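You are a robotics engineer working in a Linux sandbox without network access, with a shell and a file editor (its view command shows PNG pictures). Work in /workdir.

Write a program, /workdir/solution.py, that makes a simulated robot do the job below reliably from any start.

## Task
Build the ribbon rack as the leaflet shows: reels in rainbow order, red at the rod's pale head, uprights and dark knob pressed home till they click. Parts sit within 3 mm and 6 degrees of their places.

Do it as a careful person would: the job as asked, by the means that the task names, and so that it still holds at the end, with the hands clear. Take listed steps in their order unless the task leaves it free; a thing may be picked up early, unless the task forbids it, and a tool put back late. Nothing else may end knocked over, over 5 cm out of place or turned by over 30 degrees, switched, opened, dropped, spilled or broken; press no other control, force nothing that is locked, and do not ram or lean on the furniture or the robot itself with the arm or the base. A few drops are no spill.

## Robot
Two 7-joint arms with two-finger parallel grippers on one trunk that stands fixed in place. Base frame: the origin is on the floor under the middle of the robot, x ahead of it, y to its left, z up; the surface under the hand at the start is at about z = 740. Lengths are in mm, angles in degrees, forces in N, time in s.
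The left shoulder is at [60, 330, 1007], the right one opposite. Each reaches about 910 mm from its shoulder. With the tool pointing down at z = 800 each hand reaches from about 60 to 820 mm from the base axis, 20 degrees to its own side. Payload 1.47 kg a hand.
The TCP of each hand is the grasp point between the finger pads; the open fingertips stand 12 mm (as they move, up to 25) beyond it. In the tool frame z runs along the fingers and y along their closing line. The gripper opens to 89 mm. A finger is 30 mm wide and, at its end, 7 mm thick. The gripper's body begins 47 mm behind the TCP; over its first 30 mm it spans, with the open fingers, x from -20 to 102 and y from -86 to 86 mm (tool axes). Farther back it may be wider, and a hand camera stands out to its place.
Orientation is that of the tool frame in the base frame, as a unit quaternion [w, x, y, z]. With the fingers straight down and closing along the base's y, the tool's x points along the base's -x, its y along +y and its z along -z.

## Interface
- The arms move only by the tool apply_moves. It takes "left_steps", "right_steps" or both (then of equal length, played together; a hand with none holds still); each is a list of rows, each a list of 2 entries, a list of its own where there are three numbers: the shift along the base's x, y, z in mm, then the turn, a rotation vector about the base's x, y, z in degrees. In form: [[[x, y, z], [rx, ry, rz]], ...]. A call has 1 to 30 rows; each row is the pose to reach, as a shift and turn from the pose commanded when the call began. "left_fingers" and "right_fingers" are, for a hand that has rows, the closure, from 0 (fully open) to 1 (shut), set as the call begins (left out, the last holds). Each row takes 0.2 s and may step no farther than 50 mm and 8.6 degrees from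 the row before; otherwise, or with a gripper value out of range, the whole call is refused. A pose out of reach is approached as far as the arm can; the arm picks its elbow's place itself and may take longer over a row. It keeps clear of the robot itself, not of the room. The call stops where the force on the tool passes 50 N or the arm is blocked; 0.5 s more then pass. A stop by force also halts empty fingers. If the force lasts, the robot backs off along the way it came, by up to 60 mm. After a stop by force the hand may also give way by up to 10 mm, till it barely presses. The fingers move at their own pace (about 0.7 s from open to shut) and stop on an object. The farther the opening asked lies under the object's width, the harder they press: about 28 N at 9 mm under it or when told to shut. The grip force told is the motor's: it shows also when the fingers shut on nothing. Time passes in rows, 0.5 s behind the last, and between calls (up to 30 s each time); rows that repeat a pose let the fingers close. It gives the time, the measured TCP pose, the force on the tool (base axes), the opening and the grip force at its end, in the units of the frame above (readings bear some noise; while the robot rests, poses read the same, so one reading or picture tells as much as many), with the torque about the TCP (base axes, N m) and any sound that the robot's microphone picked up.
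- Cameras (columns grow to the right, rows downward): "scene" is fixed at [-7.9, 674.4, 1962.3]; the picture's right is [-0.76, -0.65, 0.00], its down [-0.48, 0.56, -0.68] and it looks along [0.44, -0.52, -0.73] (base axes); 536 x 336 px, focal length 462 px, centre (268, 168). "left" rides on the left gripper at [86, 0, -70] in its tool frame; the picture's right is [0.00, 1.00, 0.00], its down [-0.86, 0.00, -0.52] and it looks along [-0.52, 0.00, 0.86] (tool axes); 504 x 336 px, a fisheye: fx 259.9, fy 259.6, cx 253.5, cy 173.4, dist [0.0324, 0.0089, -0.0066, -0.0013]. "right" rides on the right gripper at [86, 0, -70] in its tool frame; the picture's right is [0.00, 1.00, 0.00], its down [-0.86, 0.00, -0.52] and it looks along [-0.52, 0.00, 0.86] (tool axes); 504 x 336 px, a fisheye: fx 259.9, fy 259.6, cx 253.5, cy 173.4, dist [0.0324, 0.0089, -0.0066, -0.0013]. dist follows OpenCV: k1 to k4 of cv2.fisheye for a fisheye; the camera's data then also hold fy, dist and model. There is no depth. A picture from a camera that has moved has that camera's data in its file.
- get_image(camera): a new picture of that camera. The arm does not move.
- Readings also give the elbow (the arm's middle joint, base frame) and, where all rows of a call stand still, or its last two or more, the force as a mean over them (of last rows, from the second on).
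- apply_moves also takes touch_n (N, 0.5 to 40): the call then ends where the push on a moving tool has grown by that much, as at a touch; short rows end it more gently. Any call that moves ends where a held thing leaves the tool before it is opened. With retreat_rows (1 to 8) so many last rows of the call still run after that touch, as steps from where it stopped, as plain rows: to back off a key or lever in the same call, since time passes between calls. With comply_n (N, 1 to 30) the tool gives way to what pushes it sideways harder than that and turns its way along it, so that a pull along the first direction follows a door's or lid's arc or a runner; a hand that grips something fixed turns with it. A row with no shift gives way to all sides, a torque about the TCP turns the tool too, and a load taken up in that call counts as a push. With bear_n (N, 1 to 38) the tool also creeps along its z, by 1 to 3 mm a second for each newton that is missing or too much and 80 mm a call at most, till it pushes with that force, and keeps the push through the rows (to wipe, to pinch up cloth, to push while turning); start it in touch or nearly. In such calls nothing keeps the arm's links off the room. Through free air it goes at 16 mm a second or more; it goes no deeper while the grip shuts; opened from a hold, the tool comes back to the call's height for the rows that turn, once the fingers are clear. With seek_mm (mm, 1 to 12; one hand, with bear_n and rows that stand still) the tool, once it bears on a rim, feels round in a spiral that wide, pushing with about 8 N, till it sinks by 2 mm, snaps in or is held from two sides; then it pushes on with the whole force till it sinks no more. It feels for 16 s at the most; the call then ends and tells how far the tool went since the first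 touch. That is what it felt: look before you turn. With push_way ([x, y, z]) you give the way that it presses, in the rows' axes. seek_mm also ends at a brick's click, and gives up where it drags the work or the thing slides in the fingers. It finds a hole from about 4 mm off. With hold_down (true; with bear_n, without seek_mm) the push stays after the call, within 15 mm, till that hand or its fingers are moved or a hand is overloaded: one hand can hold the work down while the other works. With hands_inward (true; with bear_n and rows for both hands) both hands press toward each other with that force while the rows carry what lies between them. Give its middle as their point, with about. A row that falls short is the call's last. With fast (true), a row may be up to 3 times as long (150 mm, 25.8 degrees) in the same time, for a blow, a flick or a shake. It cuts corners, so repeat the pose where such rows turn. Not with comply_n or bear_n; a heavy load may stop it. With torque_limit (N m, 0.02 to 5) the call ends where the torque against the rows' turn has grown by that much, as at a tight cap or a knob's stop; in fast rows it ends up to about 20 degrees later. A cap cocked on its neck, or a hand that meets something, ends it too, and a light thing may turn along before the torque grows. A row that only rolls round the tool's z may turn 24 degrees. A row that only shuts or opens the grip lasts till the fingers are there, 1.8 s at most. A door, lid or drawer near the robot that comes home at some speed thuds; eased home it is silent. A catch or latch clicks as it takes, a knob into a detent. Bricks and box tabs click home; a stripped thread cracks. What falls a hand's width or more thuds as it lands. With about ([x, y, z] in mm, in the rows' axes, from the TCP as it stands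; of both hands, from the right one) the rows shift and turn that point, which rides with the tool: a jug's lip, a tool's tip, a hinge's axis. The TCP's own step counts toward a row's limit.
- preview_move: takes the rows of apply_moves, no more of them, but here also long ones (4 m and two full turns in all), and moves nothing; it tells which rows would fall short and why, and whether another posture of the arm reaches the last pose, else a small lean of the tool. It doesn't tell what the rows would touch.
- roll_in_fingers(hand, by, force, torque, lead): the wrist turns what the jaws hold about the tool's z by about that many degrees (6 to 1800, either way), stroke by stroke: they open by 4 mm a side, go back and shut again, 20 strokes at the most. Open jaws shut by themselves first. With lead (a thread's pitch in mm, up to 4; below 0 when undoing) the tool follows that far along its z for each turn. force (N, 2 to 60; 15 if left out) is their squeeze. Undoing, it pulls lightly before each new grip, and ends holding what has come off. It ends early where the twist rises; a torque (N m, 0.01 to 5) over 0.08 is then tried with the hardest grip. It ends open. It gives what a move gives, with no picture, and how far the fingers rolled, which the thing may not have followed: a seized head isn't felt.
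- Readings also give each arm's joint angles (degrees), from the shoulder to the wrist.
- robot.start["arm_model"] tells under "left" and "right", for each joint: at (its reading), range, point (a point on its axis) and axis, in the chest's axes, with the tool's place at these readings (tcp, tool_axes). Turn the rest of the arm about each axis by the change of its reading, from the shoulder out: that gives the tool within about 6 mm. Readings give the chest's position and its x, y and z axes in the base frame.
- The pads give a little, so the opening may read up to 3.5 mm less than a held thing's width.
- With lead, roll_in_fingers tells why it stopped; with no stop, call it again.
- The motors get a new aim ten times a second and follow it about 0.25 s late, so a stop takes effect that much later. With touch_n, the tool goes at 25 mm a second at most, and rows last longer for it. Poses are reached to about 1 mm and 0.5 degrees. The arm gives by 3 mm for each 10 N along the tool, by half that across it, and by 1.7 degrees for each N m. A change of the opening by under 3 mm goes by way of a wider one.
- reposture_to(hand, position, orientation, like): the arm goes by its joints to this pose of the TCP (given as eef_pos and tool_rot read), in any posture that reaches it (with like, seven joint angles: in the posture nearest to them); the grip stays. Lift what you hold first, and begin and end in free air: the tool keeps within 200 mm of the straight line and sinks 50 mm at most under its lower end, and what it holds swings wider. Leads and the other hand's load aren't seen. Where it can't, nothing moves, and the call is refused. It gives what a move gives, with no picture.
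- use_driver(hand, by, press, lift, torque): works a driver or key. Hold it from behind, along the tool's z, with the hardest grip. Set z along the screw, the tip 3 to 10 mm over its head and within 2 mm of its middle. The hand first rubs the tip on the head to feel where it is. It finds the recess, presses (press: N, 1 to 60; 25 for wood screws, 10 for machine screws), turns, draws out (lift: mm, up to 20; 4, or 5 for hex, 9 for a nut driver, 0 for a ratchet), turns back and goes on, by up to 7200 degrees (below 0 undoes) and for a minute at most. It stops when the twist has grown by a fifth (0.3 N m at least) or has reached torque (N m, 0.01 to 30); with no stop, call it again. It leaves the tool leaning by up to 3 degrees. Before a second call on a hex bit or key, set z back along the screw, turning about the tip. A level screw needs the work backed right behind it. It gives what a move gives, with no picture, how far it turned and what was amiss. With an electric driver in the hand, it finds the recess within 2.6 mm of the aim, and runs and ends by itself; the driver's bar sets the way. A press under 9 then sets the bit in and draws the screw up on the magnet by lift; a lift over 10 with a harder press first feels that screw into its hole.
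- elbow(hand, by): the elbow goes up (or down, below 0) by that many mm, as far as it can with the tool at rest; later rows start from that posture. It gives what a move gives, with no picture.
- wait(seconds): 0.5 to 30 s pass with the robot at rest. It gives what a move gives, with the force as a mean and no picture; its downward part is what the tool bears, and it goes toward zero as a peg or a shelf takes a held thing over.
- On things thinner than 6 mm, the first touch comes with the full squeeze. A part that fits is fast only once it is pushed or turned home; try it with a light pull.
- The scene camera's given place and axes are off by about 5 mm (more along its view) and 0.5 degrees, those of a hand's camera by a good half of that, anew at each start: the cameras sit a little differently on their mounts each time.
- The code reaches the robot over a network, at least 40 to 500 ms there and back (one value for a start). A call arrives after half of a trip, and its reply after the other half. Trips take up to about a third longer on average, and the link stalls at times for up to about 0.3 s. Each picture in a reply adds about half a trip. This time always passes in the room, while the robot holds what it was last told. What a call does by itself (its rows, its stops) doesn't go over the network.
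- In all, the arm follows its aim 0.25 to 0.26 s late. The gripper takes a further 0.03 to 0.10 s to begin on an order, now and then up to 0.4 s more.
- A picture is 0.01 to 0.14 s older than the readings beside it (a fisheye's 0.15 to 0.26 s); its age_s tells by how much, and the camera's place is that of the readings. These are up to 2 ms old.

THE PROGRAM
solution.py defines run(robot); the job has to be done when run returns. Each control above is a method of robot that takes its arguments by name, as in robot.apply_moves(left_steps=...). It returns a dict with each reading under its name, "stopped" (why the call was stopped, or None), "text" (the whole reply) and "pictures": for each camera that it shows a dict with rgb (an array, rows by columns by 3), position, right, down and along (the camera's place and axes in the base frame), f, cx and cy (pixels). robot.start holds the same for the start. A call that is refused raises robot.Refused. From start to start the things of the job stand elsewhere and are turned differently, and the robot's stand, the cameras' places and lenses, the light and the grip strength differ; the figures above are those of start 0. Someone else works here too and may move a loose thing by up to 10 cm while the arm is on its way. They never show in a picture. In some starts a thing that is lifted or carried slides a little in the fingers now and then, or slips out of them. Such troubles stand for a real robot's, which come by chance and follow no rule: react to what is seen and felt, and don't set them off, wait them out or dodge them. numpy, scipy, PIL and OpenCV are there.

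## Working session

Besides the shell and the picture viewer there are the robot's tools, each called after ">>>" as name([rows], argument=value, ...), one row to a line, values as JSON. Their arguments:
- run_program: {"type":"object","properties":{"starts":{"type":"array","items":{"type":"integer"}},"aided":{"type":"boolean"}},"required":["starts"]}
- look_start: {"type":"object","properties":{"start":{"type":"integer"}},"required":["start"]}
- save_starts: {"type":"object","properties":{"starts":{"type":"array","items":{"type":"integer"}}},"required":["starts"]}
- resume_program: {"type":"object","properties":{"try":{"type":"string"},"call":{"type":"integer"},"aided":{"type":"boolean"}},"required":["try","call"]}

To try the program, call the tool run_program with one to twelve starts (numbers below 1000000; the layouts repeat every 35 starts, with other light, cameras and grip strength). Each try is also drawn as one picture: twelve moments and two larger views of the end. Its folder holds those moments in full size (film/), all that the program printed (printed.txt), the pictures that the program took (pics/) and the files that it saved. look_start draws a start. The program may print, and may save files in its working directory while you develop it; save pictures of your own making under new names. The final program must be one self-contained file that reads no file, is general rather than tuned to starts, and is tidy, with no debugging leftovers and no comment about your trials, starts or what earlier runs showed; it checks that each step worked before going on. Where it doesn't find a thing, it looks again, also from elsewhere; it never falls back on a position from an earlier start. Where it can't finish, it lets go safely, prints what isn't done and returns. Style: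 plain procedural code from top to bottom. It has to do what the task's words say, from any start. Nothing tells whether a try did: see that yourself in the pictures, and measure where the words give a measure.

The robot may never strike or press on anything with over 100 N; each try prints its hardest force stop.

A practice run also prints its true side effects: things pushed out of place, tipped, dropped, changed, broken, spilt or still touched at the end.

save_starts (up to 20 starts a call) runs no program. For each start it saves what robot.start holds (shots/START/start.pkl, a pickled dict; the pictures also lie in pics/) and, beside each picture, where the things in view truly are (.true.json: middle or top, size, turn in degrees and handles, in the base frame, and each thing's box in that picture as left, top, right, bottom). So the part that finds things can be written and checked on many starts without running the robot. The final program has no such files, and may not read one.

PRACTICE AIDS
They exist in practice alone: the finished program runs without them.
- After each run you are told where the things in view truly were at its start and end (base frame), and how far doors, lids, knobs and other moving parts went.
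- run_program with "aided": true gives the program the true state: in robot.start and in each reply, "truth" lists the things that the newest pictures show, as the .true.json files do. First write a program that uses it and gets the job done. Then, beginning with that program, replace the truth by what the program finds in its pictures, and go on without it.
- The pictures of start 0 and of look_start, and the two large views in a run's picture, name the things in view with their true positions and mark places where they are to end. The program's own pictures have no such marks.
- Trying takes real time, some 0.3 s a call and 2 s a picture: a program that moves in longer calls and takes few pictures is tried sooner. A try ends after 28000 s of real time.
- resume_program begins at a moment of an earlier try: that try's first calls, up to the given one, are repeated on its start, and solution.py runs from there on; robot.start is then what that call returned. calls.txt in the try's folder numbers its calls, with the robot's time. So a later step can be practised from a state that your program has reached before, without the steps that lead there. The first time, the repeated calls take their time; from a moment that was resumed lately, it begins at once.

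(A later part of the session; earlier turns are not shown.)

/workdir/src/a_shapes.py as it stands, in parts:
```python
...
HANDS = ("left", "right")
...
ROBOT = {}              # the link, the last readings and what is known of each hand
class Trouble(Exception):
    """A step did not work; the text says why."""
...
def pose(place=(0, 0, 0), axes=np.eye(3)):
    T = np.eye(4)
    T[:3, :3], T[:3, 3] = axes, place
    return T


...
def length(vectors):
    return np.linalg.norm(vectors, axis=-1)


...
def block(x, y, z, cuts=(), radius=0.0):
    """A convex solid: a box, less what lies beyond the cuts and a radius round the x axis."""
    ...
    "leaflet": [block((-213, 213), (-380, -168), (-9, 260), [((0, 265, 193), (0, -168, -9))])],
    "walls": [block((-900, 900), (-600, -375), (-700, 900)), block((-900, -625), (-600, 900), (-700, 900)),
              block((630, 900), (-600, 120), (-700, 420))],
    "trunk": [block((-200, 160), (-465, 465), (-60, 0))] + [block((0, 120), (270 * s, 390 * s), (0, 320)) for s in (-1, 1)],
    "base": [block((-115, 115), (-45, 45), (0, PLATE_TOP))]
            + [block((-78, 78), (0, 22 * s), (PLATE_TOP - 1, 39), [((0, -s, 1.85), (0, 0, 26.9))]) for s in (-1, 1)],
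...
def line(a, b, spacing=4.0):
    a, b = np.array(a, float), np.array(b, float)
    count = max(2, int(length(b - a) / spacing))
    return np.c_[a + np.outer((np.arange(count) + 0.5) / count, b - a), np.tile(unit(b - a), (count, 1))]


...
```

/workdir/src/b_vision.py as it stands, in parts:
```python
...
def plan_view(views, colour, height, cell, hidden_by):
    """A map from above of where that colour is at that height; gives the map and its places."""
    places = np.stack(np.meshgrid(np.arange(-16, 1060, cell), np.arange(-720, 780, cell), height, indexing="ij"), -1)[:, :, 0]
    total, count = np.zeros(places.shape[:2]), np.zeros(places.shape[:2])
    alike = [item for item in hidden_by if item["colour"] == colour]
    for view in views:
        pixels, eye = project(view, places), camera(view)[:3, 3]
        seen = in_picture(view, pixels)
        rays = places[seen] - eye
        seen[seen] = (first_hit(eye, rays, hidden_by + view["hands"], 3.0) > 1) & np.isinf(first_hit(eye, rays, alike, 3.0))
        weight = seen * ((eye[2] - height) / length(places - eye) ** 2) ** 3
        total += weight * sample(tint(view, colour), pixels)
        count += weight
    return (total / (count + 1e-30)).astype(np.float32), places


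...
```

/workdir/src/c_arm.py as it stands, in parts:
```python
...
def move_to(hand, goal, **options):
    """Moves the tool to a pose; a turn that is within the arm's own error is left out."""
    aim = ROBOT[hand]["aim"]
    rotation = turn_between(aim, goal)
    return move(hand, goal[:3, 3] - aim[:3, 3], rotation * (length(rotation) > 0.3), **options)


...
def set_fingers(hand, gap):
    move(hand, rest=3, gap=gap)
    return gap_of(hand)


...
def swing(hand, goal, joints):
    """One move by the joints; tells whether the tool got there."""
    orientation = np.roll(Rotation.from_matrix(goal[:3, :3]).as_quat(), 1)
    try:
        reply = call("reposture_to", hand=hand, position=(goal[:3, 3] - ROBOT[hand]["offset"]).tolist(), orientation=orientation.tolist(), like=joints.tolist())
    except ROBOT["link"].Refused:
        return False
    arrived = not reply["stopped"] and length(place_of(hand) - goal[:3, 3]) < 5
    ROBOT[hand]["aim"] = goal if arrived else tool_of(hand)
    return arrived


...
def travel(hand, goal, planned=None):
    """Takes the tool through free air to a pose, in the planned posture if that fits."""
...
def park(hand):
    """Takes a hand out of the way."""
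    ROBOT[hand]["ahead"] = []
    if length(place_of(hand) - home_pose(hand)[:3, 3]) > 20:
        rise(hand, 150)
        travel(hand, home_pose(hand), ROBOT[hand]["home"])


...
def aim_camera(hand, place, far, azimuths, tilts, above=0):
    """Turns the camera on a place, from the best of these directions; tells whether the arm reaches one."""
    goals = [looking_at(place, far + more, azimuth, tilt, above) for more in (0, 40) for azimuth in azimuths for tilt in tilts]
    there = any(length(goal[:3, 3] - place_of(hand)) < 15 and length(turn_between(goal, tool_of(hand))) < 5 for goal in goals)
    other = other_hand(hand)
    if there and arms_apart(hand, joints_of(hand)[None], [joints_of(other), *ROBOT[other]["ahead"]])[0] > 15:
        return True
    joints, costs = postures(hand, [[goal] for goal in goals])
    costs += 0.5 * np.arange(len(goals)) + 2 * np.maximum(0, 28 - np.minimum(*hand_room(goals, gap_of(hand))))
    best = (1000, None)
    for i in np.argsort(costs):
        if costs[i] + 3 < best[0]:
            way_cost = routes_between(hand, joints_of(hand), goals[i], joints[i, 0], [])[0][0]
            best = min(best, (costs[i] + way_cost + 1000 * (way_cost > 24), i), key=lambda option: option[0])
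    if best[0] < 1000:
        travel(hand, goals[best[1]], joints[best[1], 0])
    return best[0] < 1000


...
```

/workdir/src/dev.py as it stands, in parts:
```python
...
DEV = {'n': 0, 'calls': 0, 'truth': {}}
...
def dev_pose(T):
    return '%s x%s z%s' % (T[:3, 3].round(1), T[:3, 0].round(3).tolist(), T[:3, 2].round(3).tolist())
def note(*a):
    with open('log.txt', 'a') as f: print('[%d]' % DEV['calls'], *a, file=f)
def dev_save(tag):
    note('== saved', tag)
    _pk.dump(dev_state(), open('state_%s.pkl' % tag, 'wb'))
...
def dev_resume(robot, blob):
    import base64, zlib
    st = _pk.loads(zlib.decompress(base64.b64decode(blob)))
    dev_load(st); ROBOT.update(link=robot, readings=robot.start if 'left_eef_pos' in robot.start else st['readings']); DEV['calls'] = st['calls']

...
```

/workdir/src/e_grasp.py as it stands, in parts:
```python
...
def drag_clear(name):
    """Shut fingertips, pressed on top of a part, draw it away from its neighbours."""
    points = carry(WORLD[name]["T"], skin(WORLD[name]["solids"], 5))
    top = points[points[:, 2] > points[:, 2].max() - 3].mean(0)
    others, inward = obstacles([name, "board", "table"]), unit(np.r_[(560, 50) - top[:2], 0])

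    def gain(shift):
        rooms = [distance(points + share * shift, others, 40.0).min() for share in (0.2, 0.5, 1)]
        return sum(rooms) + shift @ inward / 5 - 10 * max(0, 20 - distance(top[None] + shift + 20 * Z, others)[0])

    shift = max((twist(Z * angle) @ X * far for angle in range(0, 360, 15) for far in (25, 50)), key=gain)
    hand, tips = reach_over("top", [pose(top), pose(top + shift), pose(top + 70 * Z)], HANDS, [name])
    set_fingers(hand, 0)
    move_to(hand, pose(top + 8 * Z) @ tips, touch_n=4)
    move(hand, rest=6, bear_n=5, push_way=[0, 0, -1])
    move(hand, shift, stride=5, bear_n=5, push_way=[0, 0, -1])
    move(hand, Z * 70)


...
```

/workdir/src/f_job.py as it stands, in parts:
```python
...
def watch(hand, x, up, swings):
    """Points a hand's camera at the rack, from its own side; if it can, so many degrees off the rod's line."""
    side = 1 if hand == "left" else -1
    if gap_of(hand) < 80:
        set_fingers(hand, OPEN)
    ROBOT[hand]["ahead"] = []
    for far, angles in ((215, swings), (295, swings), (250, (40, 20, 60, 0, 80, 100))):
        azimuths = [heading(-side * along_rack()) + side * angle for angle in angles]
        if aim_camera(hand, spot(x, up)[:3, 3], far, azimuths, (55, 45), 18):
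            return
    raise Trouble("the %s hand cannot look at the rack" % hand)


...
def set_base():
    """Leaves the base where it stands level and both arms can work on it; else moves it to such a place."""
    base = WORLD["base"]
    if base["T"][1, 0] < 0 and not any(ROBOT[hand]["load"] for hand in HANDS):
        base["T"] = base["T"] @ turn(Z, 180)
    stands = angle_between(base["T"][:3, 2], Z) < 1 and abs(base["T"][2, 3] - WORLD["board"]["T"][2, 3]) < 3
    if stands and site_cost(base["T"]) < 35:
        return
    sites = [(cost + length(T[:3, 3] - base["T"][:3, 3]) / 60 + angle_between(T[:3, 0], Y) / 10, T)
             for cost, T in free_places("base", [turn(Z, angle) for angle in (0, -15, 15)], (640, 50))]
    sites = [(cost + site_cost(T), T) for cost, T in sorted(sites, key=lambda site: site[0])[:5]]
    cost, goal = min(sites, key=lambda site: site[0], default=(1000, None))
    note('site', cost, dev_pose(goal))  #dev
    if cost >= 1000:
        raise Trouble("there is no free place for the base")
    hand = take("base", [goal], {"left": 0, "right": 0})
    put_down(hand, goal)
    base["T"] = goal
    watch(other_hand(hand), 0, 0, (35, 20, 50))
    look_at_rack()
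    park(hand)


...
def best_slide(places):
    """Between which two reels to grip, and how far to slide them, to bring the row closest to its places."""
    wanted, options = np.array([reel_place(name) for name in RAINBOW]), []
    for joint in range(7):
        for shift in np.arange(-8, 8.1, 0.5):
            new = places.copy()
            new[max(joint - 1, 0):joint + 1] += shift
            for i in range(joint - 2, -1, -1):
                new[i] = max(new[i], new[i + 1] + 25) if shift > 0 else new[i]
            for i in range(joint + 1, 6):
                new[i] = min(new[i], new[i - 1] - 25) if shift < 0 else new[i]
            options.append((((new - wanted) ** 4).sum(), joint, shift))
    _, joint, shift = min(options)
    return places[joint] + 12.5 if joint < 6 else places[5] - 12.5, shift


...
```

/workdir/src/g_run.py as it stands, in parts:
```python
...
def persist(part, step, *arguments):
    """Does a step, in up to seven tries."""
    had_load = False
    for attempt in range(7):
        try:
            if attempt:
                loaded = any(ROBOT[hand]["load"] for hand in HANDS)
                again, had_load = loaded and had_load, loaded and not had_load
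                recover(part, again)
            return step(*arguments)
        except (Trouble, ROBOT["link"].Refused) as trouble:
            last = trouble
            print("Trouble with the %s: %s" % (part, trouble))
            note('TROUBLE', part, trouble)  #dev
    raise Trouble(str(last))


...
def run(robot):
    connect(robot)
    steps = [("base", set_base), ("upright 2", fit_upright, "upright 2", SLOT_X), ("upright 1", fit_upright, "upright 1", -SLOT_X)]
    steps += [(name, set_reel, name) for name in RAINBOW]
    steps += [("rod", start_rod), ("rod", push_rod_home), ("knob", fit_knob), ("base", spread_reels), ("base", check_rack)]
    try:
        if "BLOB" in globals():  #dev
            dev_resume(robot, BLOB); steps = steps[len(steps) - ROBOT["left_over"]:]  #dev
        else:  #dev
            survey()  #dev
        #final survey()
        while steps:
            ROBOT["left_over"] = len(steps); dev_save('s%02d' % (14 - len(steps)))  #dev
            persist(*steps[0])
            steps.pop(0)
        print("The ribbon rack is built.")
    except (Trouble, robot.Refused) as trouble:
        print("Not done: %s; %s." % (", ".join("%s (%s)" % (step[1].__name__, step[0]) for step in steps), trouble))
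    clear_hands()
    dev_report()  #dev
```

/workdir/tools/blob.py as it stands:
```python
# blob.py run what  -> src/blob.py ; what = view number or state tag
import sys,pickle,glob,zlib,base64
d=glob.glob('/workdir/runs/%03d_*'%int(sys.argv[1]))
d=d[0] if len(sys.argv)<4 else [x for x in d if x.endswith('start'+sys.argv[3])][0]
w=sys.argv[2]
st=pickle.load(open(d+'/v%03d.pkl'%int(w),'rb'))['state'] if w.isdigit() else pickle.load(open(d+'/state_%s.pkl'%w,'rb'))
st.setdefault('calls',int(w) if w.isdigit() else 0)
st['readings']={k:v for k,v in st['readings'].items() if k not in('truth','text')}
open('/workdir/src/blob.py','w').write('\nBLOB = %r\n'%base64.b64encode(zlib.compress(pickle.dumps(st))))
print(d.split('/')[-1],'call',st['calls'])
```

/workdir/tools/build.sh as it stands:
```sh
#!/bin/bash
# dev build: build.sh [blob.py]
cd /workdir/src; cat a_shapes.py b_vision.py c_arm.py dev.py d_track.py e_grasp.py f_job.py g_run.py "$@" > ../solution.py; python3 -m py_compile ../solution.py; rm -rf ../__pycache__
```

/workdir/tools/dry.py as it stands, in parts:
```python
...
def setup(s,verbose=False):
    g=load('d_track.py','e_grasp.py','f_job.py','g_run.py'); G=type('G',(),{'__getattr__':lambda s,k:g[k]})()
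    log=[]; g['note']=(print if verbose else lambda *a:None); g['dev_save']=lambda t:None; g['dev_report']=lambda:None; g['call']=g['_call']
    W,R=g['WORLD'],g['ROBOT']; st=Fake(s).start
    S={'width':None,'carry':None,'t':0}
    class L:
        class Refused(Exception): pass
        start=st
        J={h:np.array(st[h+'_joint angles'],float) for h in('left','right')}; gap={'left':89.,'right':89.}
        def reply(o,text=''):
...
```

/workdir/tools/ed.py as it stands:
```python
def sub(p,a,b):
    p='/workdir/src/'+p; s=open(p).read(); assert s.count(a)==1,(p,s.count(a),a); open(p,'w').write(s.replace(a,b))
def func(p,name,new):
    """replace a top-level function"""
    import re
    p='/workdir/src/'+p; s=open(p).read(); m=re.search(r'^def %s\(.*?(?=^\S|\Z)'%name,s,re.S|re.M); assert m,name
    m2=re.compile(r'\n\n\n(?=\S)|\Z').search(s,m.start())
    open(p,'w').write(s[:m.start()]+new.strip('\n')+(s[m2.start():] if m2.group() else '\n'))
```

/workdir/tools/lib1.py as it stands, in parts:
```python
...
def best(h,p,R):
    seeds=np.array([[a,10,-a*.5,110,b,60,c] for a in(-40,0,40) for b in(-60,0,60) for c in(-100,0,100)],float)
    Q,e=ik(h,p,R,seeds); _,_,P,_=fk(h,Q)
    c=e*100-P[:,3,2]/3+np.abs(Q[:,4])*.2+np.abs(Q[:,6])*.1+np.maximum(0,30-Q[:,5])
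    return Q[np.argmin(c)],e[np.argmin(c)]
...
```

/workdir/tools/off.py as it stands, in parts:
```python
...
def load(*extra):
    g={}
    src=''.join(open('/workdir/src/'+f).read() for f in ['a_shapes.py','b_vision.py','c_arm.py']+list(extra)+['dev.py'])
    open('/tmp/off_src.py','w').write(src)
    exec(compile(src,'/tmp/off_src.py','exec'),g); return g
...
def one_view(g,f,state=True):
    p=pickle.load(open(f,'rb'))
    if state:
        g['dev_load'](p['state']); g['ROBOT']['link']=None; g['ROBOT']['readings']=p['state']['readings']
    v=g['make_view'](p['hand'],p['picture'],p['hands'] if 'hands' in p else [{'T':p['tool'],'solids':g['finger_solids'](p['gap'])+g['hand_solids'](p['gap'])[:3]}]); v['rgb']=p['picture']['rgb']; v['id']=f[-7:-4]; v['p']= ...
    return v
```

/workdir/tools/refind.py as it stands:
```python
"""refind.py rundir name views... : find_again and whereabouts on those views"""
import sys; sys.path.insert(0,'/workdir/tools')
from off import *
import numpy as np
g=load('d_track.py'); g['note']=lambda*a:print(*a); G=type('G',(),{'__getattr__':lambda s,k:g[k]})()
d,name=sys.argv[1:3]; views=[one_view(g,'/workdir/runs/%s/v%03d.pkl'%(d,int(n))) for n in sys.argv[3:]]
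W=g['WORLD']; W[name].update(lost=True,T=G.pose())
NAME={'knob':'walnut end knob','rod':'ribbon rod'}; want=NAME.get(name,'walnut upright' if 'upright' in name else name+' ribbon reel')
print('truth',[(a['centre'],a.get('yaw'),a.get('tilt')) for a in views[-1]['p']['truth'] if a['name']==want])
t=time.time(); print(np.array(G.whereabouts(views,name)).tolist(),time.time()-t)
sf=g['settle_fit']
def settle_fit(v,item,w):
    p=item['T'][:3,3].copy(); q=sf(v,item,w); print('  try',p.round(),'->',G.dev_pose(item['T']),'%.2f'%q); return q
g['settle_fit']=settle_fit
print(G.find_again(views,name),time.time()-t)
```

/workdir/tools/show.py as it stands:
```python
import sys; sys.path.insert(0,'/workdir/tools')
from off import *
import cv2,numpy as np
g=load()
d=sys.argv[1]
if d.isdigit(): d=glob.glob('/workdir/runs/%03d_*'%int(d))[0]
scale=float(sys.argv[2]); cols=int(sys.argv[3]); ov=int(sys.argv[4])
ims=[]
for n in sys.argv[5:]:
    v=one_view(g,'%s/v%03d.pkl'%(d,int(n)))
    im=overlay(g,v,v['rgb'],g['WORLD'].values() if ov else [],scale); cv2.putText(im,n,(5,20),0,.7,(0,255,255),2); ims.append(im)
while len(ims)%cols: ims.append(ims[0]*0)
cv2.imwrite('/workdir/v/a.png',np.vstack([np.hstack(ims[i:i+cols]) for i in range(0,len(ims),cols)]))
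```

```bash
cd /workdir; cat > /tmp/e4.py <<'EOF'
import sys; sys.path.insert(0,'/workdir/tools')
from ed import *
sub('a_shapes.py','''    "walls": [block((-900, 900), (-600, -375), (-700, 900)), block((-900, -625), (-600, 900), (-700, 900)),
              block((630, 900), (-600, 120), (-700, 420))],''','''    "walls": [block((-900, 900), (-600, -375), (-9, 900)), block((-900, -625), (-600, 900), (-9, 900)),
              block((630, 900), (-600, 120), (-9, 420))],''')
sub('b_vision.py','''if item["colour"] == colour]''','''if item["colour"] == colour or item["kind"] == "walls"]''')
EOF
python3 /tmp/e4.py; export OMP_NUM_THREADS=1 OPENBLAS_NUM_THREADS=1; python3 tools/refind.py 021_start67 "upright 1" 145 146 > /tmp/o1 2>&1 & python3 tools/refind.py 021_start63 rod 386 387 > /tmp/o2 2>&1; wait; cat /tmp/o1 /tmp/o2 | cut -c1-170;  python3 tools/refind.py 021_start66 rod 332 333 | cut -c1-170
```

```text
truth [([663.0, 135.0, 792.0], 90.0, 0), ([788.0, 56.0, 786.0], -89.0, 175)]
[[784.0, 56.0, 786.0], [568.0, 304.0, 770.0], [616.0, 72.0, 778.0], [688.0, 264.0, 770.0]] 0.4069247245788574
  try [782.  57. 770.] -> [786.5  51.2 769.2] x[-0.377, -0.899, -0.224] z[-0.926, 0.369, 0.076] 0.43
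  try [800.  45. 761.] -> [801.1  54.4 759.3] x[0.408, 0.912, -0.052] z[0.887, -0.409, -0.215] 0.24
  try [803.  75. 761.] -> [817.2  79.5 762.3] x[-0.57, 0.769, -0.288] z[0.755, 0.629, 0.187] 0.36
  try [779.  51. 770.] -> [785.7  60.8 770.6] x[0.543, -0.764, 0.348] z[-0.813, -0.582, -0.008] 0.41
False 5.7498908042907715
truth [([772.0, 252.0, 755.0], -53.0, 90)]
[[776.0, 256.0, 746.0]] 0.8311958312988281
  try [836. 303. 755.] -> [842.8 301.9 756.7] x[0.809, 0.587, 0.009] z[-0.007, -0.005, 1.0] 0.62
  try [698. 201. 764.] -> [692.5 193.5 757.5] x[-0.81, -0.586, 0.014] z[0.012, 0.008, 1.0] 0.58
  try [671. 174. 764.] -> [681.1 183.5 758.8] x[-0.804, -0.594, 0.025] z[0.019, 0.017, 1.0] 0.57
  try [701. 219. 764.] -> [702.7 215.3 761.3] x[-0.862, -0.497, 0.099] z[0.087, 0.047, 0.995] 0.29
found again rod [842.8 301.9 756.7] x[0.809, 0.587, 0.009] z[-0.007, -0.005, 1.0]
True 4.443999767303467
truth [([625.0, 237.0, 759.0], -148.0, 93)]
[[592.0, 328.0, 762.0], [632.0, 232.0, 746.0], [888.0, -256.0, 746.0]] 0.7789719104766846
  try [590. 321. 764.] -> [588.7 320.3 761.9] x[-0.404, 0.914, 0.045] z[0.017, -0.042, 0.999] 0.69
  try [653. 165. 764.] -> [659.1 160.9 759.7] x[0.404, -0.915, -0.007] z[0.003, -0.006, 1.0] 0.44
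  try [608. 291. 764.] -> [601.6 290.9 763.6] x[-0.402, 0.913, 0.073] z[0.024, -0.069, 0.997] 0.38
  try [563. 348. 764.] -> [574.8 343.2 752.5] x[-0.425, 0.905, -0.018] z[-0.007, 0.016, 1.0] 0.33
found again rod [588.7 320.3 761.9] x[-0.404, 0.914, 0.045] z[0.017, -0.042, 0.999]
True 4.193925380706787
```

```bash
cd /workdir; cat > tools/blobs.py <<'EOF'
# blobs.py only run:start:what ...  -> src/blob.py ; what = view number or state tag; only = number of steps to do
import sys,pickle,glob,zlib,base64
out=[]
for a in sys.argv[2:]:
    r,s,w=a.split(':'); d='/workdir/runs/%03d_start%s'%(int(r),s)
    st=pickle.load(open(d+'/v%03d.pkl'%int(w),'rb'))['state'] if w.isdigit() else pickle.load(open(d+'/state_%s.pkl'%w,'rb'))
    st['readings']={k:v for k,v in st['readings'].items() if k not in('truth','text')}
    out.append(base64.b64encode(zlib.compress(pickle.dumps(st)))); print(d.split('/')[-1],'call',st['calls'],'clock',st['readings']['clock'])
open('/workdir/src/blob.py','w').write('\nONLY = %s\nBLOB = %r\n'%(sys.argv[1],out))
EOF
cat > /tmp/e5.py <<'EOF'
import sys; sys.path.insert(0,'/workdir/tools')
from ed import *
sub('dev.py','''    st = _pk.loads(zlib.decompress(base64.b64decode(blob)))
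''','''    sts = [_pk.loads(zlib.decompress(base64.b64decode(b))) for b in blob]
    def off(st):
        if 'pictures' in robot.start and 'left_eef_pos' not in robot.start:
            return abs(float(robot.start.get('clock', 0)) - float(st['readings']['clock']))
        return abs(float(robot.start['clock']) - float(st['readings']['clock'])) + sum(length(np.array(robot.start[h + '_joint angles']) - st['readings'][h + '_joint angles']) for h in HANDS)
    st = min(sts, key=off); note('resume', [round(off(s), 1) for s in sts], list(robot.start))
''')
sub('g_run.py','''steps = steps[len(steps) - ROBOT["left_over"]:]  #dev''','''steps = steps[len(steps) - ROBOT["left_over"]:]; DEV["skip"] = len(steps[ONLY:]); steps = steps[:ONLY]  #dev''')
sub('g_run.py','''ROBOT["left_over"] = len(steps); dev_save('s%02d' % (14 - len(steps)))  #dev''','''ROBOT["left_over"] = len(steps) + DEV.get("skip", 0); dev_save('s%02d' % (14 - ROBOT["left_over"]))  #dev''')
EOF
python3 /tmp/e5.py; python3 tools/blobs.py 1 21:61:82 21:64:53 21:67:146 21:63:387 21:65:266 21:62:103; tools/build.sh blob.py; grep -n "def connect" -A6 src/c_arm.py
```

```text
021_start61 call 82 clock 131.6
021_start64 call 53 clock 117.5
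021_start67 call 146 clock 362.4
021_start63 call 387 clock 785.2
021_start65 call 266 clock 473.1
021_start62 call 103 clock 172.4
333:def connect(robot):
334-    WORLD.clear()
335-    WORLD["trunk"] = thing("trunk", pose(Z * TABLE_Z))
336-    start = robot.start
337-    ROBOT.update(link=robot, readings=start, model=start["arm_model"], clicks=0,
338-                 chest=pose(start["chest position"], np.array(start["chest axes"]).T))
339-    for hand in HANDS:
```

>>> resume_program(try="021_start65", call=266, aided=true)

```text
start 65: the program ran to its end; ended at 1082 s after 259 calls; force stops 0; side effects: rr blue is still touched; picture: runs/023_start65/film.png
truly, at the start (base frame, mm): ribbon rack base middle [681.0, 23.0, 769.0], turned -103.0 degrees; ribbon rod middle [552.0, 261.0, 774.0], turned 0.0 degrees; red ribbon reel middle [576.0, -283.0, 761.0], turned -69.0 degrees; orange ribbon reel middle [525.0, 4.0, 761.0], turned 143.0 degrees; yellow ribbon reel middle [723.0, -150.0, 761.0], turned -90.0 degrees; green ribbon reel middle [478.0, -148.0, 761.0], turned 162.0 degrees; blue ribbon reel middle [701.0, -241.0, 761.0], turned 103.0 degrees; purple ribbon reel middle [597.0, -151.0, 761.0], turned -167.0 degrees; walnut upright middle [723.0, 328.0, 790.0], turned -90.0 degrees; walnut upright middle [723.0, 272.0, 790.0], turned -90.0 degrees; walnut end knob middle [455.0, 78.0, 755.0], turned -82.0 degrees; rod cradle middle [553.0, 270.0, 762.0], turned -90.0 degrees; grey project board middle [623.0, 50.0, 744.0], turned -90.0 degrees; upright holder middle [723.0, 300.0, 758.0], turned -90.0 degrees
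truly, at the end (base frame, mm): ribbon rack base middle [681.0, 23.0, 769.0], turned -104.0 degrees; ribbon rod middle [552.0, 261.0, 774.0], turned 0.0 degrees; red ribbon reel middle [752.0, -8.0, 777.0], turned -108.0 degrees; orange ribbon reel middle [692.0, 67.0, 808.0], turned 167.0 degrees; yellow ribbon reel middle [686.0, 42.0, 808.0], turned 167.0 degrees; green ribbon reel middle [680.0, 16.0, 807.0], turned 167.0 degrees; blue ribbon reel middle [179.0, -135.0, 760.0], turned 0.0 degrees; purple ribbon reel middle [597.0, -151.0, 761.0], turned -167.0 degrees; walnut upright middle [701.0, 106.0, 792.0], turned -103.0 degrees; walnut upright middle [662.0, -59.0, 792.0], turned -104.0 degrees; walnut end knob middle [455.0, 78.0, 755.0], turned -82.0 degrees; rod cradle middle [553.0, 270.0, 762.0], turned -90.0 degrees; pink baby t-shirt middle [677.0, -446.0, 773.0]
Trouble with the blue: the blue is not where it was
Trouble with the blue: the right hand did not get where it had to go
Trouble with the blue: the right hand did not get where it had to go
Trouble with the blue: the right hand did not get where it had to go
Trouble with the blue: the right hand did not get where it had to go
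Trouble with the blue: the right hand did not get where it had to go
Trouble with the blue: the right hand did not get where it had to go
Not done: set_reel (blue); the right hand did not get where it had to go.
```

>>> resume_program(try="021_start61", call=82, aided=true)

```text
start 61: the program ran to its end; ended at 352 s after 81 calls; force stops 0; side effects: none; picture: runs/024_start61/film.png
truly, at the start (base frame, mm): ribbon rack base middle [663.0, 50.0, 769.0], turned -90.0 degrees; ribbon rod middle [552.0, 261.0, 774.0], turned 0.0 degrees; red ribbon reel middle [615.0, -240.0, 761.0], turned -67.0 degrees; orange ribbon reel middle [496.0, 14.0, 761.0], turned 169.0 degrees; yellow ribbon reel middle [738.0, -141.0, 761.0], turned -33.0 degrees; green ribbon reel middle [538.0, -170.0, 761.0], turned -90.0 degrees; blue ribbon reel middle [761.0, -263.0, 761.0], turned -122.0 degrees; purple ribbon reel middle [628.0, -140.0, 761.0], turned -90.0 degrees; walnut upright middle [723.0, 328.0, 790.0], turned -90.0 degrees; walnut upright middle [723.0, 272.0, 790.0], turned -90.0 degrees; walnut end knob middle [474.0, -111.0, 758.0], turned 48.0 degrees; rod cradle middle [553.0, 270.0, 762.0], turned -90.0 degrees; grey project board middle [623.0, 50.0, 744.0], turned -90.0 degrees; upright holder middle [723.0, 300.0, 758.0], turned -90.0 degrees; pink baby t-shirt middle [677.0, -446.0, 773.0]
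truly, at the end (base frame, mm): ribbon rack base middle [663.0, 50.0, 769.0], turned -90.0 degrees; ribbon rod middle [552.0, 261.0, 774.0], turned 0.0 degrees; red ribbon reel middle [615.0, -240.0, 761.0], turned -67.0 degrees; orange ribbon reel middle [496.0, 14.0, 761.0], turned 169.0 degrees; yellow ribbon reel middle [738.0, -141.0, 761.0], turned -33.0 degrees; green ribbon reel middle [538.0, -170.0, 761.0], turned -90.0 degrees; blue ribbon reel middle [761.0, -263.0, 761.0], turned -122.0 degrees; purple ribbon reel middle [628.0, -140.0, 761.0], turned -90.0 degrees; walnut upright middle [784.0, 137.0, 780.0], turned -89.0 degrees; walnut upright middle [663.0, -35.0, 792.0], turned -90.0 degrees; walnut end knob middle [474.0, -111.0, 758.0], turned 48.0 degrees; rod cradle middle [553.0, 270.0, 762.0], turned -90.0 degrees; pink baby t-shirt middle [677.0, -446.0, 773.0]
Trouble with the upright 1: the upright 1 is not where it was
Trouble with the upright 1: no hand could take the upright 1 where it lay
The ribbon rack is built.
```

>>> resume_program(try="021_start64", call=53, aided=true)

```text
start 64: the program ran to its end; ended at 635 s after 177 calls; force stops 0; side effects: none; picture: runs/025_start64/film.png
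truly, at the start (base frame, mm): ribbon rack base middle [678.0, 194.0, 769.0], turned -112.0 degrees; ribbon rod middle [552.0, 361.0, 774.0], turned 0.0 degrees; red ribbon reel middle [558.0, -231.0, 758.0], turned -98.0 degrees; orange ribbon reel middle [538.0, 110.0, 761.0], turned -90.0 degrees; yellow ribbon reel middle [723.0, -50.0, 761.0], turned -90.0 degrees; green ribbon reel middle [516.0, -49.0, 761.0], turned -8.0 degrees; blue ribbon reel middle [697.0, -180.0, 761.0], turned 106.0 degrees; purple ribbon reel middle [601.0, -76.0, 761.0], turned -168.0 degrees; walnut upright middle [723.0, 428.0, 790.0], turned -90.0 degrees; walnut upright middle [723.0, 372.0, 790.0], turned -90.0 degrees; walnut end knob middle [475.0, 75.0, 758.0], turned 139.0 degrees; rod cradle middle [553.0, 370.0, 762.0], turned -90.0 degrees; grey project board middle [623.0, 150.0, 744.0], turned -90.0 degrees
truly, at the end (base frame, mm): ribbon rack base middle [678.0, 194.0, 769.0], turned -112.0 degrees; ribbon rod middle [552.0, 361.0, 774.0], turned 0.0 degrees; red ribbon reel middle [558.0, -231.0, 758.0], turned -98.0 degrees; orange ribbon reel middle [538.0, 110.0, 761.0], turned -90.0 degrees; yellow ribbon reel middle [723.0, -50.0, 761.0], turned -90.0 degrees; green ribbon reel middle [516.0, -49.0, 761.0], turned -8.0 degrees; blue ribbon reel middle [697.0, -180.0, 761.0], turned 106.0 degrees; purple ribbon reel middle [601.0, -76.0, 761.0], turned -168.0 degrees; walnut upright middle [586.0, 28.0, 755.0], turned 180.0 degrees; walnut upright middle [723.0, 372.0, 790.0], turned -90.0 degrees; walnut end knob middle [475.0, 75.0, 758.0], turned 139.0 degrees; rod cradle middle [553.0, 370.0, 762.0], turned -90.0 degrees; pink baby t-shirt middle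 [677.0, -346.0, 773.0]; grey project board middle [623.0, 150.0, 744.0], turned -90.0 degrees
Trouble with the upright 2: the upright 2 is not where it was
Trouble with the upright 2: no hand could take the upright 2 where it lay
Trouble with the upright 2: no hand could take the upright 2 where it lay
Trouble with the upright 2: no hand could take the upright 2 where it lay
Trouble with the upright 2: the right hand cannot look at the rack
Trouble with the upright 2: the right hand cannot look at the rack
Trouble with the upright 2: the right hand cannot look at the rack
Not done: fit_upright (upright 2); the right hand cannot look at the rack.
```

```bash
cd /workdir; grep -v " fit " runs/023_start65/log.txt | head -30 | cut -c1-240; echo; grep -v " fit " runs/024_start61/log.txt | head -30 | cut -c1-200; echo; grep -v " fit " runs/025_start64/log.txt | head -50 | cut -c1-200
```

```text
[0] resume [np.float64(336.6), np.float64(350.6), np.float64(106.7), np.float64(320.8), np.float64(9.0), np.float64(297.6)] ['stopped', 'text', 'clock', 'left_eef_pos', 'left_tool_rot', 'left_wrist_force', 'left_ft_torque', 'left_finger_gap
[266] == saved s07
[266] TROUBLE blue the blue is not where it was
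[273] found again red [751.1  -8.2 776.8] x[0.964, -0.267, 0.0] z[-0.0, 0.0, 1.0]
[273] inspect red [[751.0, -8.0, 777.0], [760.0, -8.0, 762.0], [696.0, 88.0, 808.0]]
[286] inspected red [751.3  -8.6 776.5] x[-0.951, 0.308, 0.002] z[-0.072, -0.217, -0.973]
[286] inspect blue [[671.0, -12.0, 869.0]]
[303] found again blue [ 179.4 -133.9  761.3] x[0.033, 0.998, 0.056] z[-0.006, -0.056, 0.998]
[303] inspect blue [[179.0, -134.0, 761.0], [176.0, -136.0, 746.0], [671.0, -12.0, 869.0]]
[313] TROUBLE blue the right hand did not get where it had to go
[320] inspect blue [[671.0, -12.0, 869.0]]
[338] found again blue [ 177.3 -135.9  758.2] x[0.003, 1.0, 0.0] z[0.0, -0.0, 1.0]
[338] inspect blue [[177.0, -136.0, 758.0], [176.0, -136.0, 746.0], [671.0, -12.0, 869.0]]
[348] TROUBLE blue the right hand did not get where it had to go
[355] inspect blue [[671.0, -12.0, 869.0]]
[373] found again blue [ 178.7 -133.9  760.5] x[0.033, 0.998, 0.061] z[-0.007, -0.061, 0.998]
[373] inspect blue [[179.0, -134.0, 761.0], [176.0, -136.0, 746.0], [671.0, -12.0, 869.0]]
[383] TROUBLE blue the right hand did not get where it had to go
[390] inspect blue [[671.0, -12.0, 869.0]]
[408] found again blue [ 178.1 -135.2  759.1] x[0.005, 1.0, 0.0] z[0.0, -0.0, 1.0]
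[408] inspect blue [[178.0, -135.0, 759.0], [176.0, -136.0, 746.0], [671.0, -12.0, 869.0]]
[418] TROUBLE blue the right hand did not get where it had to go
[425] inspect blue [[671.0, -12.0, 869.0]]
[443] found again blue [ 177.4 -135.9  758.7] x[-0.001, 1.0, 0.0] z[0.0, -0.0, 1.0]
[443] inspect blue [[177.0, -136.0, 759.0], [176.0, -136.0, 746.0], [671.0, -12.0, 869.0]]
[453] TROUBLE blue the right hand did not get where it had to go
[460] inspect blue [[671.0, -12.0, 869.0]]
[478] found again blue [ 177.3 -136.   758.1] x[-0.027, 1.0, 0.0] z[0.0, -0.0, 1.0]
[478] inspect blue [[177.0, -136.0, 758.0], [176.0, -136.0, 746.0], [671.0, -12.0, 869.0]]
[488] TROUBLE blue the right hand did not get where it had to go

[0] resume [np.float64(19.3), np.float64(35.8), np.float64(214.2), np.float64(637.8), np.float64(325.3), np.float64(26.0)] ['stopped', 'text', 'clock', 'left_eef_pos', 'left_tool_rot', 'left_wrist_for
[82] == saved s02
[82] TROUBLE upright 1 the upright 1 is not where it was
[89] found again upright 1 [766.2  48.3 769.9] x[-0.005, 1.0, 0.003] z[1.0, 0.005, 0.002]
[89] inspect upright 1 [[750.0, 48.0, 770.0], [744.0, 48.0, 770.0], [768.0, 136.0, 770.0], [695.0, 47.0, 863.0]]
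[102] inspected upright 1 [766.5  49.  768.8] x[-0.009, 0.999, 0.043] z[1.0, 0.008, 0.016]
[102] plan upright 1 1000.0 None None
[102] plan upright 1 79.6 right 42
[102] plan upright 1 1000.0 None None
[102] plan upright 1 36.1 left 12
[102] plan upright 1 13.4 left 12
[109] closed F[-0.2 -0.7  0.5] T[-0.01 -0.01 -0.01] gap 12.1 [ 0.57 -0.51  0.34]
[114] press 8 upright 1 [ 40.19 134.04  19.15] rot[-89.9   0.1  -0.3] F[-0.9  0.9  7.6] T[-0.05  0.1  -0.01] gap 12.1
[116] TROUBLE upright 1 no hand could take the upright 1 where it lay
[124] found again upright 1 [529.4  91.8 770.1] x[-0.012, -1.0, 0.007] z[-1.0, 0.012, -0.003]
[124] inspect upright 1 [[546.0, 92.0, 770.0], [544.0, 96.0, 770.0], [768.0, 136.0, 770.0], [545.0, 91.0, 768.0]]
[137] inspected upright 1 [528.8  92.  769.5] x[-0.01, -1.0, -0.01] z[-1.0, 0.01, 0.009]
[137] plan upright 1 36.1 left 12
[144] closed F[0.  0.9 1.2] T[-0.01  0.02  0.01] gap 11.9 [-0.92 -0.39  0.42]
[153]    <153 apply_moves the left tool went since the first touch: [-1.1, 0.2, -1.3] | heard: snap | stopped in row 4 (left hand): it sank and bears again, or is held from two sides; the commanded po
[153] press 16 upright 1 [-85.54   0.25  60.9 ] rot[-1.6  0.1  0.1] F[-0.1  0.1  0.5] T[ 0.05 -0.08  0.03] gap 11.9
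[159] upright 1 [-85.51   0.13  60.59] rot[ 0.1 -0.3  0.5]
[163] END 352.1 cpu 104

[0] resume [np.float64(18.9), np.float64(2.6), np.float64(250.6), np.float64(671.7), np.float64(359.8), np.float64(61.3)] ['stopped', 'text', 'clock', 'left_eef_pos', 'left_tool_rot', 'left_wrist_forc
[53] == saved s01
[53] TROUBLE upright 2 the upright 2 is not where it was
[60] found again upright 2 [779.2 206.6 751.8] x[0.302, -0.033, -0.953] z[-0.066, 0.996, -0.055]
[60] inspect upright 2 [[780.0, 190.0, 753.0], [768.0, 192.0, 762.0], [560.0, 392.0, 810.0], [710.0, 273.0, 857.0]]
[73] inspected upright 2 [778.6 205.8 755.8] x[-0.007, 0.001, -1.0] z[-0.077, 0.997, 0.001]
[73] plan upright 2 1000.0 None None
[73] plan upright 2 55.0 left 42
[73] plan upright 2 1000.0 None None
[73] plan upright 2 38.5 left 12
[73] plan upright 2 1000.0 None None
[73] plan upright 2 57.7 left 42
[73] plan upright 2 1000.0 None None
[73] plan upright 2 37.3 left 12
[73] plan upright 2 1000.0 None None
[73] plan upright 2 49.5 left 42
[73] plan upright 2 1000.0 None None
[73] plan upright 2 38.6 left 12
[73] plan upright 2 1000.0 None None
[79] TROUBLE upright 2 no hand could take the upright 2 where it lay
[87] found again upright 2 [772.8 186.3 752. ] x[0.311, 0.01, -0.95] z[-0.035, 0.999, -0.001]
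[87] inspect upright 2 [[773.0, 170.0, 752.0], [768.0, 168.0, 746.0], [560.0, 400.0, 794.0], [780.0, 189.0, 756.0]]
[100] inspected upright 2 [772.2 185.2 755.5] x[0.011, -0.004, -1.0] z[-0.039, 0.999, -0.004]
[100] plan upright 2 1000.0 None None
[100] plan upright 2 55.3 left 42
[100] plan upright 2 1000.0 None None
[100] plan upright 2 38.5 left 12
[100] plan upright 2 1000.0 None None
[100] plan upright 2 58.2 left 42
[100] plan upright 2 1000.0 None None
[100] plan upright 2 37.3 left 12
[100] plan upright 2 1000.0 None None
[100] plan upright 2 49.5 left 42
[100] plan upright 2 1000.0 None None
[100] plan upright 2 38.7 left 12
[100] plan upright 2 1000.0 None None
[106] TROUBLE upright 2 no hand could take the upright 2 where it lay
[114] found again upright 2 [763.7 167.  752.3] x[0.317, -0.007, -0.948] z[-0.019, 1.0, -0.013]
[114] inspect upright 2 [[764.0, 151.0, 753.0], [760.0, 152.0, 746.0], [560.0, 392.0, 802.0], [773.0, 169.0, 756.0]]
[127] inspected upright 2 [763.1 166.5 756.1] x[-0.006, 0.003, -1.0] z[-0.026, 1.0, 0.003]
[127] plan upright 2 1000.0 None None
[127] plan upright 2 55.6 left 42
[127] plan upright 2 22.7 left 42
[135] closed F[ 0.9 -0.5  0.4] T[-0.01  0.01  0.01] gap 42.1 [-0.41 -0.04 -0.77]
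[139] press 8 upright 2 [-194.2    39.55    7.71] rot[-52.9 -77.9 -52.6] F[-3.6  2.   7. ] T[-0.03  0.07 -0.1 ] gap 42.1
[141] TROUBLE upright 2 no hand could take the upright 2 where it lay
[149] found again upright 2 [568.8  28.3 755. ] x[0.011, -0.008, -1.0] z[-1.0, 0.001, -0.011]
[149] inspect upright 2 [[585.0, 28.0, 755.0], [600.0, 32.0, 746.0], [560.0, 400.0, 794.0], [585.0, 28.0, 756.0]]
[162] inspected upright 2 [569.   28.1 755.3] x[-0.005, -0.026, -1.0] z[-1.0, 0.004, 0.005]
[162] plan upright 2 59.1 left 42
```

View /workdir/runs/024_start61/film.png

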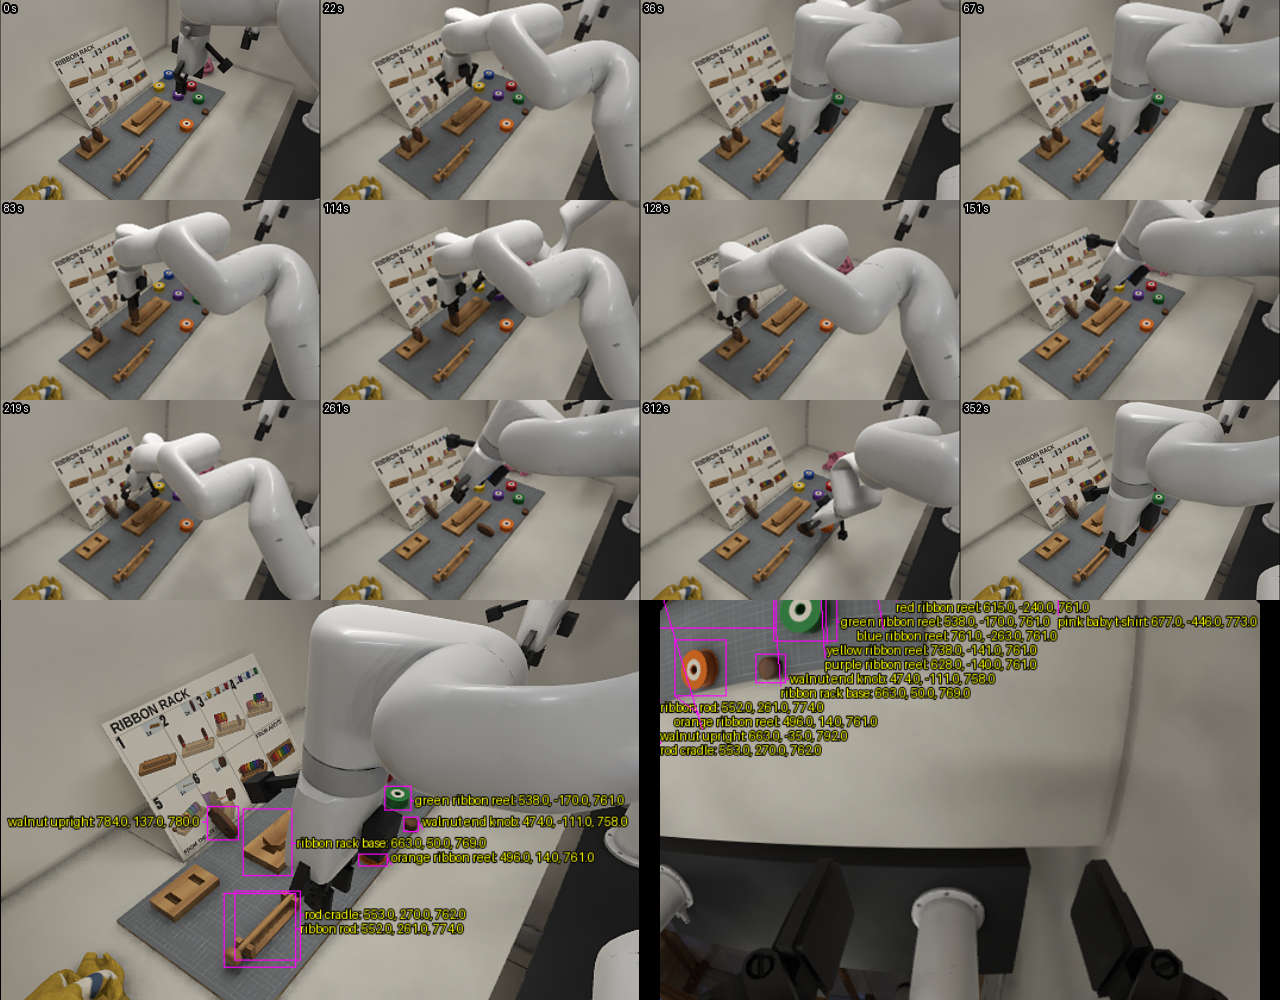

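```bash
cd /workdir; sed -n '/^\[303\] inspect/,/^\[313\] TROUBLE/p' runs/023_start65/log.txt | cut -c1-300; sed -n '304,315p' runs/023_start65/calls.txt; ls runs/023_start65/v3[01]*; sed -n '/^\[162\] plan/,$p' runs/025_start64/log.txt | grep -v " fit " | head -20 | cut -c1-200
```

```text
[303] inspect blue [[179.0, -134.0, 761.0], [176.0, -136.0, 746.0], [671.0, -12.0, 869.0]]
[313] TROUBLE blue the right hand did not get where it had to go
304 587.3 s reposture_to
305 591.5 s reposture_to
306 592.7 s wait
307 592.9 s get_image
308 597.1 s reposture_to
309 598.3 s wait
310 598.5 s get_image
311 601.1 s reposture_to
312 603.4 s reposture_to
313 605.1 s reposture_to
314 606.7 s apply_moves
315 608.2 s apply_moves
runs/023_start65/v302.pkl
runs/023_start65/v303.pkl
runs/023_start65/v307.pkl
runs/023_start65/v310.pkl
runs/023_start65/v319.pkl
[162] plan upright 2 59.1 left 42
[172] closed F[ 0.4 -0.4  0.2] T[-0.01  0.   -0.02] gap 42.1 [ 0.39 -0.08  0.13]
[175] TROUBLE upright 2 the right hand cannot look at the rack
[181] TROUBLE upright 2 the right hand cannot look at the rack
[186] press 8 upright 2 [-194.44   38.38    7.52] rot[-84.3  58.8  86.2] F[-4.8  2.9  8.9] T[0.1  0.03 0.05] gap 42.1
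[195] found again upright 2 [569.3  27.2 754.8] x[0.011, 0.003, -1.0] z[-1.0, 0.005, -0.011]
[195] inspect upright 2 [[586.0, 27.0, 755.0], [592.0, 32.0, 746.0], [560.0, 392.0, 794.0], [586.0, 28.0, 756.0]]
[208] inspected upright 2 [569.3  27.2 755. ] x[-0.012, -0.013, -1.0] z[-1.0, 0.004, 0.012]
[208] plan upright 2 57.2 left 42
[218] closed F[ 0.5 -0.7  0.8] T[-0.06  0.02  0.01] gap 42.0 [-0.14  1.02  1.04]
[220] TROUBLE upright 2 the right hand cannot look at the rack
[225] press 8 upright 2 [-195.33   39.05    7.07] rot[-84.3  57.9  86.1] F[-3.9  3.4  9.8] T[ 0.09  0.09 -0.03] gap 42.0
[229] END 635.1 cpu 243
```

```bash
cd /workdir; python3 tools/show.py runs/023_start65 1.5 2 0 302 303 $(ls runs/023_start65/ | grep -o 'v3\(0[4-9]\|1[0-2]\)' | tr -d v | head -2)
```

```text
(no output)
```

View /workdir/v/a.png

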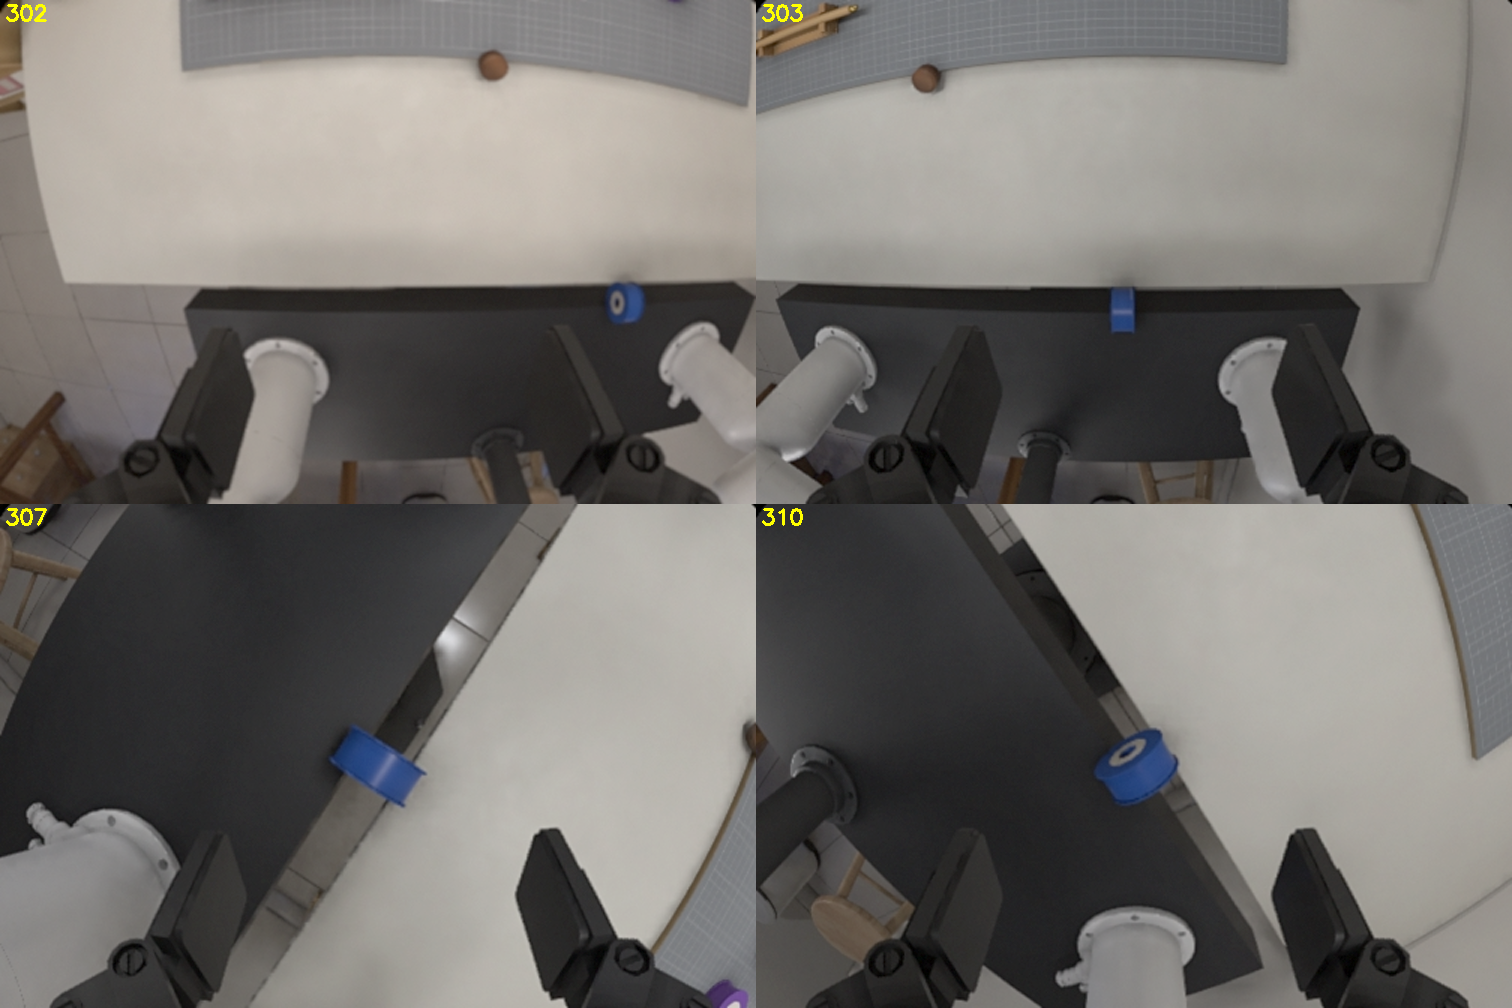

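```bash
cd /workdir; python3 - <<'EOF'
import sys; sys.path.insert(0,'/workdir/tools')
from off import *
import numpy as np
g=load()
for n,px in((303,(191,297)),(302,(331,293)),(303,(240,308)),(310,(44,187)),(310,(44,160))):
    v=one_view(g,'/workdir/runs/023_start65/v%03d.pkl'%n); e=g['camera'](v)[:3,3]; r=g['rays_of'](v,np.array([px],float))[0]; print(n,e+r*(742-e[2])/r[2])
EOF
cat > /tmp/e6.py <<'EOF'
import sys; sys.path.insert(0,'/workdir/tools')
from ed import *
sub('c_arm.py','''    except ROBOT["link"].Refused:
        return False
''','''    except ROBOT["link"].Refused:
        note('refused', hand, dev_pose(goal), joints.round(), _sys.exc_info()[1])  #dev
        return False
''')
sub('c_arm.py','''    if best[0] < 1000:
        travel(hand, goals[best[1]], joints[best[1], 0])
    return best[0] < 1000
''','''    if best[0] >= 1000:
        return False
    try:
        travel(hand, goals[best[1]], joints[best[1], 0])
    except Trouble:
        return False
    return True
''')
sub('f_job.py','''    """Points a hand's camera at the rack, from its own side; if it can, so many degrees off the rod's line."""''','''    """Points a hand's camera at the rack, if it can so many degrees off the rod's line; a hand with no room is parked."""''')
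sub('f_job.py','''    raise Trouble("the %s hand cannot look at the rack" % hand)
''','''    park(hand)
''')
sub('g_run.py','up to seven tries','up to nine tries')
sub('g_run.py','range(7)','range(9)')
sub('e_grasp.py','''    set_fingers(hand, 0)
    move_to(hand, pose(top + 8''','''    note('drag', name, top, shift, hand)  #dev
    set_fingers(hand, 0)
    move_to(hand, pose(top + 8''')
EOF
python3 /tmp/e6.py
```

```text
303 [-97.89   1.73 742.  ]
302 [-91.84   2.41 742.  ]
303 [-135.15 -118.65  742.  ]
310 [-105.02    0.81  742.  ]
310 [-65.79  28.05 742.  ]
```

```bash
cd /workdir; cat > /tmp/e7.py <<'EOF'
import sys; sys.path.insert(0,'/workdir/tools')
from ed import *
sub('a_shapes.py','''    "trunk": [block((-200, 160), (-465, 465), (-60, 0))] + [block((0, 120), (270 * s, 390 * s), (0, 320)) for s in (-1, 1)],
''','''    "trunk": [block((-135, 160), (-465, 465), (-60, 0)), block((-135, -65), (-35, 35), (0, 900))]
             + [block((0, 120), (270 * s, 390 * s), (0, 320)) for s in (-1, 1)],
''')
EOF
python3 /tmp/e7.py; tools/build.sh blob.py
```

```text
(no output)
```

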